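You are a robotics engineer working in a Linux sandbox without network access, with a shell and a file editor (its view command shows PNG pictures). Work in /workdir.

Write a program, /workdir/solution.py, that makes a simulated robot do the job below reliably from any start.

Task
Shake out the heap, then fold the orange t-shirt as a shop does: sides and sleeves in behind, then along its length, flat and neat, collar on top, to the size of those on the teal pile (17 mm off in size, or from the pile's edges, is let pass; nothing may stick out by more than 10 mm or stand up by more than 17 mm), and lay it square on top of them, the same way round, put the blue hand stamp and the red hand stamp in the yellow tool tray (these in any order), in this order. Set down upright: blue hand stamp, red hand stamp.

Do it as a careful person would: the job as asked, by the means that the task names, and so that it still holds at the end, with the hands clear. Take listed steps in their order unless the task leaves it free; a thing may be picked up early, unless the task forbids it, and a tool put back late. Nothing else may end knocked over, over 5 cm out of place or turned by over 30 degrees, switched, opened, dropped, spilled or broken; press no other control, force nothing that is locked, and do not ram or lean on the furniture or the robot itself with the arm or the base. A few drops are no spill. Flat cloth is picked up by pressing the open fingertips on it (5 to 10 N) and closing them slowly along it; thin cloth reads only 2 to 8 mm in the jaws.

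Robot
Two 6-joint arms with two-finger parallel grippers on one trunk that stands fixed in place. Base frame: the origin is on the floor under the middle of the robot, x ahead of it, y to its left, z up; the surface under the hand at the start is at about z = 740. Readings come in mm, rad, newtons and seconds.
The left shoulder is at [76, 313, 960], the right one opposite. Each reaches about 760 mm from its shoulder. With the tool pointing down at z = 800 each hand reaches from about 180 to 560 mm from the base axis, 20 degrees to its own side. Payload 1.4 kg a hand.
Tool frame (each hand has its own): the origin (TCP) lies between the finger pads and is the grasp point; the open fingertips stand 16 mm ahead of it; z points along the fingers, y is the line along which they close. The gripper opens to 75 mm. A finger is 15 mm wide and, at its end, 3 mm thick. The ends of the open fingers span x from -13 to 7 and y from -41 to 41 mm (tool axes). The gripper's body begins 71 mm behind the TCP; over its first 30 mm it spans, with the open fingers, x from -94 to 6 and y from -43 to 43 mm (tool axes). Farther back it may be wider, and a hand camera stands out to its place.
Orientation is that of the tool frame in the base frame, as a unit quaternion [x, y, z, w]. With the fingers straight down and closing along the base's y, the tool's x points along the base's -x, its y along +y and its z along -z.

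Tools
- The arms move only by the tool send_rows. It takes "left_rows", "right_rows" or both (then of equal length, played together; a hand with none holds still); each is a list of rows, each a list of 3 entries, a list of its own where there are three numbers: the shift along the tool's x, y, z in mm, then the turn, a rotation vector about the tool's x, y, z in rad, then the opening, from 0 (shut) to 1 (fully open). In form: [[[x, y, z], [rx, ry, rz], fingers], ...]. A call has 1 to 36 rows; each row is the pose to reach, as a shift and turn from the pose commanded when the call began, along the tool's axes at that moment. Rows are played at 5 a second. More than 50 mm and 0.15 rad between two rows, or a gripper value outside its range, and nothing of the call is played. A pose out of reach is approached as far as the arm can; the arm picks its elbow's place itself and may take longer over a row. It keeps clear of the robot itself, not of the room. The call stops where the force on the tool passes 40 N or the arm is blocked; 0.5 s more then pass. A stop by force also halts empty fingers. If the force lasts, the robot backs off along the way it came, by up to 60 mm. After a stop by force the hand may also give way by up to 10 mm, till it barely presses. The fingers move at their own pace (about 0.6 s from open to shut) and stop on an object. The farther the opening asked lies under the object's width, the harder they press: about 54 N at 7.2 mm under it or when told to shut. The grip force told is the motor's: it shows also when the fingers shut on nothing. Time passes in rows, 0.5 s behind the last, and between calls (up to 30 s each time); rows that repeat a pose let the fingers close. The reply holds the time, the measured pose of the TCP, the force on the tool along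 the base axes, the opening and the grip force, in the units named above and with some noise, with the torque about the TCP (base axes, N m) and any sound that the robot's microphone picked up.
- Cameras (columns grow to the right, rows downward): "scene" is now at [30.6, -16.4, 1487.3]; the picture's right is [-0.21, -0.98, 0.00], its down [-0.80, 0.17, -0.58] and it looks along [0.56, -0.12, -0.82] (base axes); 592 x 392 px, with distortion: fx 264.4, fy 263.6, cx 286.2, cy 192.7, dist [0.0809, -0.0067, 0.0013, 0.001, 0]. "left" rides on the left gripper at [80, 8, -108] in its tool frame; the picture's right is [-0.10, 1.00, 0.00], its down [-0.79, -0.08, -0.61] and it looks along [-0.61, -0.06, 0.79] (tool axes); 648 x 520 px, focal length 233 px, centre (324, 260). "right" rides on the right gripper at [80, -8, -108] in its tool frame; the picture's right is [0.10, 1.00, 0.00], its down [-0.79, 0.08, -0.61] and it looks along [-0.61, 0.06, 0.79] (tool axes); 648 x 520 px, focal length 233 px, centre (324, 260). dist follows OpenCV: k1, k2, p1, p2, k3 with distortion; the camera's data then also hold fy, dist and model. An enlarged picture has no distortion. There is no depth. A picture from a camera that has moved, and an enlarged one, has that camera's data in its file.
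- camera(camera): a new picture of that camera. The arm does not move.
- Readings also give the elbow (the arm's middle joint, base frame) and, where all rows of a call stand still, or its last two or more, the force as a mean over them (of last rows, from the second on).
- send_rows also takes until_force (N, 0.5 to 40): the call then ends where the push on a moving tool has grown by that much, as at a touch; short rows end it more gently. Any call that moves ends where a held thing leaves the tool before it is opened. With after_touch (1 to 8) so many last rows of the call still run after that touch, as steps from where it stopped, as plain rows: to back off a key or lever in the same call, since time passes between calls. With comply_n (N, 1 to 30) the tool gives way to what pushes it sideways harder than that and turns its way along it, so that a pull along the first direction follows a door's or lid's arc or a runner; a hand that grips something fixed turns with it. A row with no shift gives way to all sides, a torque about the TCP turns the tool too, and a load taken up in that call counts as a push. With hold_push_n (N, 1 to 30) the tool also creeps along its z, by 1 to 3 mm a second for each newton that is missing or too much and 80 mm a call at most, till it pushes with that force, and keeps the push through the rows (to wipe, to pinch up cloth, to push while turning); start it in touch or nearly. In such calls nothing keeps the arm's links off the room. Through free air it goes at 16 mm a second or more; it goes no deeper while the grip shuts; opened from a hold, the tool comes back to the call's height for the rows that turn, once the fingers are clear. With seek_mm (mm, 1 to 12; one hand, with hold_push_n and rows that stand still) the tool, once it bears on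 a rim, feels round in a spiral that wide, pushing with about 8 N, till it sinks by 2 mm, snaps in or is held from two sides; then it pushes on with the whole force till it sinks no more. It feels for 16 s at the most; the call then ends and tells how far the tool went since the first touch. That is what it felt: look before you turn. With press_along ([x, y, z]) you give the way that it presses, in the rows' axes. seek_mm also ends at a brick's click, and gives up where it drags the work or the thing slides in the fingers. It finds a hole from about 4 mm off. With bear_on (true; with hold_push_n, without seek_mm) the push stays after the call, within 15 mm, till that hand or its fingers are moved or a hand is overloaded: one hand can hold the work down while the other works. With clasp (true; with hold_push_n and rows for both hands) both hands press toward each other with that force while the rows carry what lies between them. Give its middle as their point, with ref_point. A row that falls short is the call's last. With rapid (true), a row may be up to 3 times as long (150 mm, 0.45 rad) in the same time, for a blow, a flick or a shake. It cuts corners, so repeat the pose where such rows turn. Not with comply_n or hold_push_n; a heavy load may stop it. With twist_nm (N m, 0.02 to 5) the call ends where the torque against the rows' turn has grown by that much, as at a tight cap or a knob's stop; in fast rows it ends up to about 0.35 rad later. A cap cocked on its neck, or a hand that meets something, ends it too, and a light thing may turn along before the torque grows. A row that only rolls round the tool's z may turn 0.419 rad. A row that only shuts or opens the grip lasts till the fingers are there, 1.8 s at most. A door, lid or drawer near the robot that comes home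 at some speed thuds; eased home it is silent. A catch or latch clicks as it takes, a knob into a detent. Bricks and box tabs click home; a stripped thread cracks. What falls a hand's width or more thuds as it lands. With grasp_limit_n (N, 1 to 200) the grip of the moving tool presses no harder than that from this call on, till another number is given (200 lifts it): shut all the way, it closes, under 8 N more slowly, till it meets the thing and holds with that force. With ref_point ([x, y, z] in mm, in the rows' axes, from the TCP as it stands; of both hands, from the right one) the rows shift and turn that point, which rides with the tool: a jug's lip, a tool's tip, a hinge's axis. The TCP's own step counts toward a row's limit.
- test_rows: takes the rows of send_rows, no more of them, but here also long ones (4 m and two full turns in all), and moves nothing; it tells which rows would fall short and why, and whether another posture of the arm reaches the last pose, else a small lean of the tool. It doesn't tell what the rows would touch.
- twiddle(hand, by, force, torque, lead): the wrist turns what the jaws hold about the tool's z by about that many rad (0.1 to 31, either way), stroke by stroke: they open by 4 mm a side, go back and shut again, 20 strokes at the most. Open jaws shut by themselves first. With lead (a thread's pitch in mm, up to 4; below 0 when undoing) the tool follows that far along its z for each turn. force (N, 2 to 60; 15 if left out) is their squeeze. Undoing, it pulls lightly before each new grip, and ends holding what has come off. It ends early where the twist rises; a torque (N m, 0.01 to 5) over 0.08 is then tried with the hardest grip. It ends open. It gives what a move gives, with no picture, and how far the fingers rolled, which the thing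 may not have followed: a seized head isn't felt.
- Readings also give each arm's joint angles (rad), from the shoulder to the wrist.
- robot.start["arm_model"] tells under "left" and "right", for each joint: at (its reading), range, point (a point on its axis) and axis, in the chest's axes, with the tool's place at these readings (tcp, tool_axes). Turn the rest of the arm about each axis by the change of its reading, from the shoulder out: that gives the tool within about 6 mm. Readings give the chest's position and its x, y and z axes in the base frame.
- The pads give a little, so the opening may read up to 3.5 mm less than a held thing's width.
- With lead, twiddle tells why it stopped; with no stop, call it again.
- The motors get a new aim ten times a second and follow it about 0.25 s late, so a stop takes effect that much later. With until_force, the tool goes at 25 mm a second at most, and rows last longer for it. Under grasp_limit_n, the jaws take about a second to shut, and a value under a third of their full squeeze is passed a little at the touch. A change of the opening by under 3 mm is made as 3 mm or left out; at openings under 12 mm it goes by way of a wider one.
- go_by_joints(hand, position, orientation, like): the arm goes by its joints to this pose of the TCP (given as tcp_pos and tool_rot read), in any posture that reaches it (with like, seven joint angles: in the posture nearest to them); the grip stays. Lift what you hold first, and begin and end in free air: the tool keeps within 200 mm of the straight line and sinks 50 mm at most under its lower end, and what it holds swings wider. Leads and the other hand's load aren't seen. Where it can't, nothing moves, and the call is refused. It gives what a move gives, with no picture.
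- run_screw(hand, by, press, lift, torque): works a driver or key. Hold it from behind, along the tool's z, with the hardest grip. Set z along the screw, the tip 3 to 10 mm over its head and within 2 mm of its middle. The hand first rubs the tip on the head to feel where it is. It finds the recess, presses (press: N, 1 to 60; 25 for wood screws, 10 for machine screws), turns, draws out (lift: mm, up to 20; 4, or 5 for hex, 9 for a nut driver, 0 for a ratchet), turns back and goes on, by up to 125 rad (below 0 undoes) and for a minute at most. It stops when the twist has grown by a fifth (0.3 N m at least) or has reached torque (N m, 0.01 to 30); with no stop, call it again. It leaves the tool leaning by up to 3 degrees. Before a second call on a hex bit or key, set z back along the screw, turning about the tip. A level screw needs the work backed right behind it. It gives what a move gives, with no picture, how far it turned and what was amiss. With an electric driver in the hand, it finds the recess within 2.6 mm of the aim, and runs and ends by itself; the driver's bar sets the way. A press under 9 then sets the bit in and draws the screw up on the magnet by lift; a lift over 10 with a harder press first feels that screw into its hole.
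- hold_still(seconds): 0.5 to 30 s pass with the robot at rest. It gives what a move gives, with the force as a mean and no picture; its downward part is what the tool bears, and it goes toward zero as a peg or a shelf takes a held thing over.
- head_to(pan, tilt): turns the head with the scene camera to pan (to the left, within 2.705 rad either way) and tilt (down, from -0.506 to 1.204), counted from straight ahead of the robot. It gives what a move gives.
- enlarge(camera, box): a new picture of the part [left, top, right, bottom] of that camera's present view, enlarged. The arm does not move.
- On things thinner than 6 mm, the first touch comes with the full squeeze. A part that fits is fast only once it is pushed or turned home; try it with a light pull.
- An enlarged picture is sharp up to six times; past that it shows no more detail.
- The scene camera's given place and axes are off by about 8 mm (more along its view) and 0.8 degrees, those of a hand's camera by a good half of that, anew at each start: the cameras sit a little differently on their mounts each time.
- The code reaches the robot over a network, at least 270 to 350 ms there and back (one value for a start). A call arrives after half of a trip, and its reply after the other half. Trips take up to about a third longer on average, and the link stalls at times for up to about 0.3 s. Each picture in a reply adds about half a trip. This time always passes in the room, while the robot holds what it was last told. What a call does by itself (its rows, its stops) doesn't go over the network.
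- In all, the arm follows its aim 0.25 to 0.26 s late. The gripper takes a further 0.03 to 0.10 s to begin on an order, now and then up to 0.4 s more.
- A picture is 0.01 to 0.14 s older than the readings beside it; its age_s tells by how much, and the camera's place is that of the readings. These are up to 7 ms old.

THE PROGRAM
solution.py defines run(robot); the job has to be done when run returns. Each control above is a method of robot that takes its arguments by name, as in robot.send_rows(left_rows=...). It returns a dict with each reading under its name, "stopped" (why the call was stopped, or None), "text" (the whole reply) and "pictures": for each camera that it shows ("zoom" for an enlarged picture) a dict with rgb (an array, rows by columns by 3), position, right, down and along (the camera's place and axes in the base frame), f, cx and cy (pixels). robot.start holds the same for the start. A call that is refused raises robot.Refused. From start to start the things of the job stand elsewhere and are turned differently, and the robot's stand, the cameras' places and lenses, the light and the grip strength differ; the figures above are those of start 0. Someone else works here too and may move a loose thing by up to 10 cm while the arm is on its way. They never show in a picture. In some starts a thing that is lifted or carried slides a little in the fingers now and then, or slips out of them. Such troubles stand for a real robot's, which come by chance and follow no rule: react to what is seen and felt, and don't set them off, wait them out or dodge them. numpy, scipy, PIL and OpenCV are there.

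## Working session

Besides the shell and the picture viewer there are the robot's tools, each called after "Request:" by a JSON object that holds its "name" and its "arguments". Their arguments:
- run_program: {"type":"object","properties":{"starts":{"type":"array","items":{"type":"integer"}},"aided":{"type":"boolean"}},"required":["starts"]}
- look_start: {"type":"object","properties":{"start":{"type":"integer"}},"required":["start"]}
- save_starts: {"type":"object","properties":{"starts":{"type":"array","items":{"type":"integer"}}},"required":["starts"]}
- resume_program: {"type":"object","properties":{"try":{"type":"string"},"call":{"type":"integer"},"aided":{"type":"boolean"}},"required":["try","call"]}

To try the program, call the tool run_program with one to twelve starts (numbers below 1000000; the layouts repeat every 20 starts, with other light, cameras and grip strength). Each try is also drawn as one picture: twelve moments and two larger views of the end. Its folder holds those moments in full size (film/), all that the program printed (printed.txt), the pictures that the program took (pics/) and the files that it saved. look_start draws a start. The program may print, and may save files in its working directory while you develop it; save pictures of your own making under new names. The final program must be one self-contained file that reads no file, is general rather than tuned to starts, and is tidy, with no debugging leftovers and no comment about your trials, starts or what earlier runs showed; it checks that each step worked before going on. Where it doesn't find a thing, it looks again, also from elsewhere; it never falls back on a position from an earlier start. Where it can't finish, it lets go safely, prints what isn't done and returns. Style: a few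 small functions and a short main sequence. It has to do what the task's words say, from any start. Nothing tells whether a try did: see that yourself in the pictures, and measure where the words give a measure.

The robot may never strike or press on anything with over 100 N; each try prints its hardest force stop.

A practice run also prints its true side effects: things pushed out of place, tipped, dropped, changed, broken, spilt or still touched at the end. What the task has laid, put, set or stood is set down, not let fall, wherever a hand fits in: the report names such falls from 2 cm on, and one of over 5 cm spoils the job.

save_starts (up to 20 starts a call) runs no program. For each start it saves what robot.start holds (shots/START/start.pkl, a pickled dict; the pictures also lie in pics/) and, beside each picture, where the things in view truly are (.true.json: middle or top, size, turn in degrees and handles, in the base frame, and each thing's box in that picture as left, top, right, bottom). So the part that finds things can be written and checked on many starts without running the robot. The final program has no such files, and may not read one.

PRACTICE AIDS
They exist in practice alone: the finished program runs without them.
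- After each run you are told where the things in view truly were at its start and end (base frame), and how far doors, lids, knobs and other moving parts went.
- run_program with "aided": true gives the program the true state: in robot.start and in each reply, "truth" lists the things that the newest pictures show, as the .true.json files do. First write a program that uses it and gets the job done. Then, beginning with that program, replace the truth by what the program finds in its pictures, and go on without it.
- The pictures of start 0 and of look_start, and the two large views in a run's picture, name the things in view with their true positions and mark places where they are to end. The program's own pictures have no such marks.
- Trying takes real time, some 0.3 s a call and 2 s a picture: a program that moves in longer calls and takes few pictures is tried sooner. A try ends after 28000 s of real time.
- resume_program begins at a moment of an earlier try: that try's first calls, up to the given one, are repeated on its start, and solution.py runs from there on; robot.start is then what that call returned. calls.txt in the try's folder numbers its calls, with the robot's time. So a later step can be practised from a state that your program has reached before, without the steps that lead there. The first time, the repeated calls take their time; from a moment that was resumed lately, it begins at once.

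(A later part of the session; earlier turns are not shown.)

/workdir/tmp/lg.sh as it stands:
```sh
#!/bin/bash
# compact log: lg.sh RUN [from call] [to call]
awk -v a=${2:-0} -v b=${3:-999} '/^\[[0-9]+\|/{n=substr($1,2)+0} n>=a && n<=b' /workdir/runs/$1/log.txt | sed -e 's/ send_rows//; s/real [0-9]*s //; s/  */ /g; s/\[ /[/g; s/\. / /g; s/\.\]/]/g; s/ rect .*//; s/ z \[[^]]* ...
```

View /workdir/tmp/s.png

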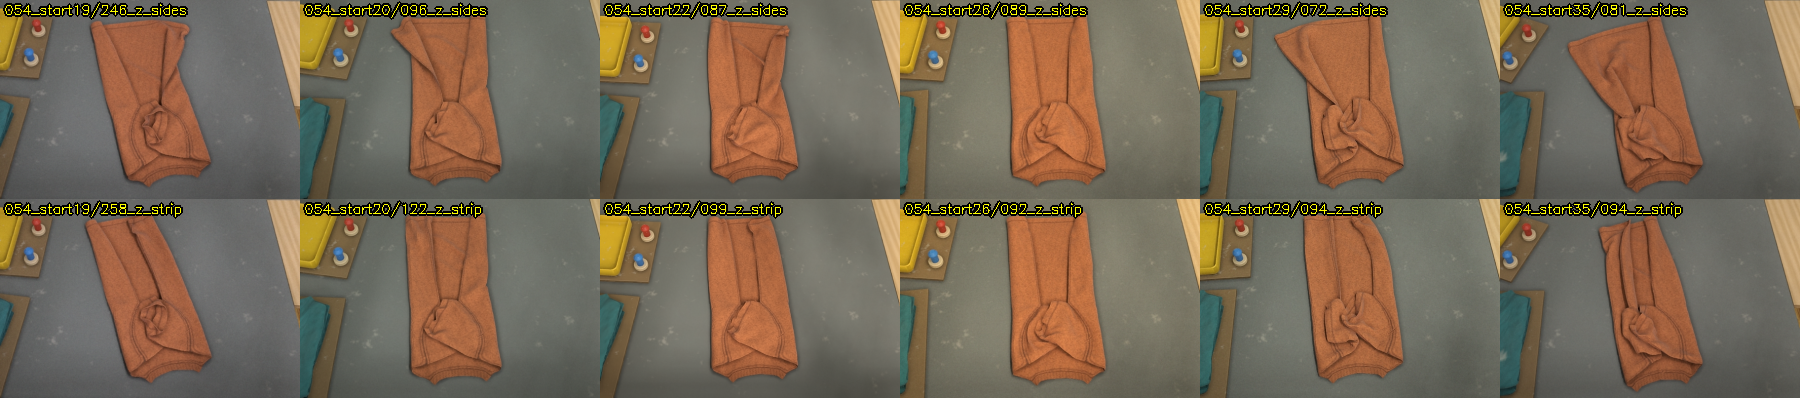

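```bash
cd /workdir && bash tmp/lg.sh 054_start19 259 273 330; echo; bash tmp/lg.sh 054_start32 83 95 330; echo;  bash tmp/lg.sh 054_start26 93 100 330
```

```text
[261|164] t=660.6  | l goal [266 -29 772] err [1.9 -3 6 ] F [0.2 1.2 2.2] gap 56.0 | r goal [304 -166 772] err [3.8 0.9 3.3] F [-0.7 -0.7 1.4] gap 56.0
[262|165] t=663.3  | l goal [258 -17 729] err [5.1 -11 24.2] F [-1 6.1 23.5] gap 55.9
[263|166] t=667.7  | l goal [264 -26 746] err [-6.2 -1.1 2.2] F [-1.5 3 -0.1] gap 0.0 | pinched left miss [2.9 -1.7] z 748.29 gap 0.00 offset [-14.3 -6 7.3] view 0.46 |PRINT Mishap in pinch: the left hand did not get hold of the cloth
[264|167] t=673.2  | l goal [310 540 965] err [1.2 -1 1.1] F [-0.9 -1.7 -1.3] gap 75.0 | r goal [305 -400 965] err [-0.2 1.9 -1 ] F [-0.3 0.5 -0.7] gap 75.0 | strip [254.2 -106 ] 0.27  | [[-85 -88 -91 -91 -92 -92 -93 -92 -93 -92 -89 -87 -84] | [89 93 92 91 90 92 93 93 92 92 91 90 92]] | truth [[645,83,746],[653,-25,761],[348,-66
[266|168] t=678.6  | l goal [268 -29 772] err [2 -2.7 6 ] F [0.9 -0.7 0.5] gap 56.0 | r goal [306 -165 772] err [3.2 2 4.5] F [0 -1 1] gap 56.0
[267|169] t=681.3  | l goal [260 -16 729] err [5.7 -10.4 24.3] F [-0.7 6.9 23 ] gap 55.9
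[268|170] t=684.8  | l goal [266 -26 746] err [-6 -0.8 2.7] F [-1.4 3 0.8] gap 0.0 | pinched left miss [2.5 -2.1] z 748.77 gap 0.00 offset [-14.3 -6 7.5] view 0.46 |PRINT Mishap in pinch: the left hand did not get hold of the cloth
[269|171] t=690.4  | l goal [310 540 965] err [1.3 -1.6 1.3] F [-2.1 -2.7 -2.8] gap 75.0 | r goal [305 -400 965] err [0.4 3.2 -1.4] F [-0.2 1.6 -2.1] gap 75.0 | strip [253.5 -106.2] 0.27  | [[-86 -89 -91 -91 -91 -92 -93 -92 -92 -91 -89 -87 -84] | [92 93 93 92 90 92 93 93 92 92 91 91 91]] | truth [[645,83,746],[653,-25,761],[347,
[271|172] t=695.9  | l goal [267 -29 772] err [1.1 -2.5 6.9] F [-0.6 -0.8 1 ] gap 56.0 | r goal [305 -166 772] err [3.1 1.1 4 ] F [0.1 -0.3 1.5] gap 56.0
[272|173] t=698.5  | l goal [260 -16 729] err [4.4 -9.9 24.2] F [-0.8 5.7 22.7] gap 55.9
[273|174] t=701.2 ['stopped in row 9 (left hand): the force on the tool passed its limit at 40 N (the readings are from after the stop); the commanded pose is now the measured one'] | l goal [266 -26 746] err [-17.1 -5.6 -0.1] F [-1 -0.1 -0.3] gap 0.0 |PRINT Mishap in pinch: a move was cut short (stopped in row 9 (left hand): th


[83|49] t=198.7  | l goal [263 32 772] err [1.3 -2.8 3.1] F [0.5 -0.1 0.9] gap 56.0 | r goal [271 -110 772] err [2.4 2.5 4.6] F [-0.2 -1.1 1.2] gap 56.0
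[84|50] t=201.2  | l goal [255 42 733] err [3.1 -5.9 11.3] F [-0.5 6.3 19.4] gap 55.8
[85|51] t=203.9 ['stopped in row 8 (left hand): the force on the tool passed its limit at 40 N (the readings are from after the stop); the commanded pose is now the measured one'] | l goal [262 34 746] err [-25.2 -2.5 -1.8] F [-0.2 -0.7 0.1] gap 0.0 |PRINT Mishap in pinch: a move was cut short (stopped in row 8 (left hand): the 
[86|52] t=209.5  | l goal [310 540 965] err [-2.7 -2.1 4.7] F [-1.3 -1.9 -1.6] gap 75.0 | r goal [305 -400 965] err [5.4 2 0.8] F [-0.3 0.5 -1.4] gap 75.0 | strip [231.5 -42.2] 0.06  | [[-91 -93 -93 -92 -90 -89 -88 -90 -91 -92 -93 -92 -91] | [87 89 91 92 92 94 97 97 95 92 90 91 91]] | truth [[651,-2,755],[670,-92,747],[322,-8,76
[88|53] t=215.1  | l goal [261 31 772] err [2.4 0.3 4.9] F [-0.2 -0.7 1.1] gap 56.0 | r goal [270 -111 772] err [5 4.8 10.8] F [0.2 0.3 1.7] gap 56.0
[89|54] t=217.6  | l goal [252 38 733] err [7.2 -4.3 11.8] F [-1.6 6.5 19.6] gap 56.0
[90|55] t=220.6  | l goal [259 30 746] err [-2.9 -2 2.3] F [-1.2 0.8 1.1] gap 0.0 | pinched left miss [1.7 -3.5] z 748.41 gap 0.00 offset [-0.9 -3.9 -1.5] view 0.46 |PRINT Mishap in pinch: the left hand did not get hold of the cloth
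[91|56] t=226.3  | l goal [310 540 965] err [-3 -3.7 5.5] F [-1.8 -2.7 -0.5] gap 75.0 | r goal [305 -400 965] err [3.1 4.1 1.1] F [-1.3 1.5 -2.1] gap 75.0 | strip [234 -40.2] 0.05  | [[-90 -91 -93 -91 -90 -90 -88 -90 -91 -92 -93 -92 -92] | [91 91 91 92 92 94 97 97 95 90 90 92 92]] | truth [[651,-2,755],[670,-92,747],[324,-6,763]
[93|57] t=231.9  | l goal [264 32 772] err [4.1 -1.1 6.5] F [0.1 1 0.7] gap 56.0 | r goal [272 -109 772] err [3.3 3.4 6.6] F [1.3 0 1.5] gap 56.0
[94|58] t=234.4  | l goal [254 42 733] err [8.2 -3.4 11.7] F [-1.6 5.7 19.1] gap 56.0
[95|59] t=237.3  | l goal [260 34 746] err [-2.6 -1.9 3 ] F [-1.2 0.4 0.5] gap 0.0 | pinched left miss [2.4 -5.7] z 749.09 gap 0.00 offset [-0.9 -3.9 -1.7] view 0.46 |PRINT Mishap in pinch: the left hand did not get hold of the cloth


[95|58] t=213.4  | l goal [275 29 772] err [-1.6 -2.6 -3.2] F [0.1 0.7 0.6] gap 56.0 | r goal [281 -113 772] err [-1.4 0.2 0.6] F [-1.3 -0.9 1.4] gap 55.6
[96|59] t=216.0  | l goal [269 40 732] err [-0.1 -7.8 8.2] F [-1.6 6.6 19.2] gap 56.0
[97|60] t=224.3  | l goal [276 32 746] err [2.8 -13.5 0.1] F [-1.1 0.6 2.7] gap 4.2 | pinched left miss [5.4 -2.7] z 746.21 gap 4.20 offset [-4.5 -12 -5.7] view 0.46
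[98|61] t=226.7  | r goal [276 -118 736] err [5.2 6 17.5] F [-2.2 -6.8 33.5] gap 55.8
[99|62] t=231.5  | r goal [284 -112 746] err [10 6.4 6.3] F [-0.5 0 2.3] gap 4.0 | pinched right miss [-0.3 -1.2] z 752.33 gap 4.00 offset [-8.1 -18 7.2] view 0.46
[100|63] t=233.7  | l goal [216 28 910] err [1.3 -3.8 -7.5] F [1 -1.4 -0.3] gap 3.8 | r goal [222 -117 910] err [-0.7 1.8 -4.4] F [0.6 1 -1.1] gap 4.0 | truth [[513,-14,751],[520,-138,755],[243,-35,856],[245,-96,873]] neck [198.0,-63.0,908.0] open 0.43 top 927.00 | raised hem 281.81 drift -14.86
```

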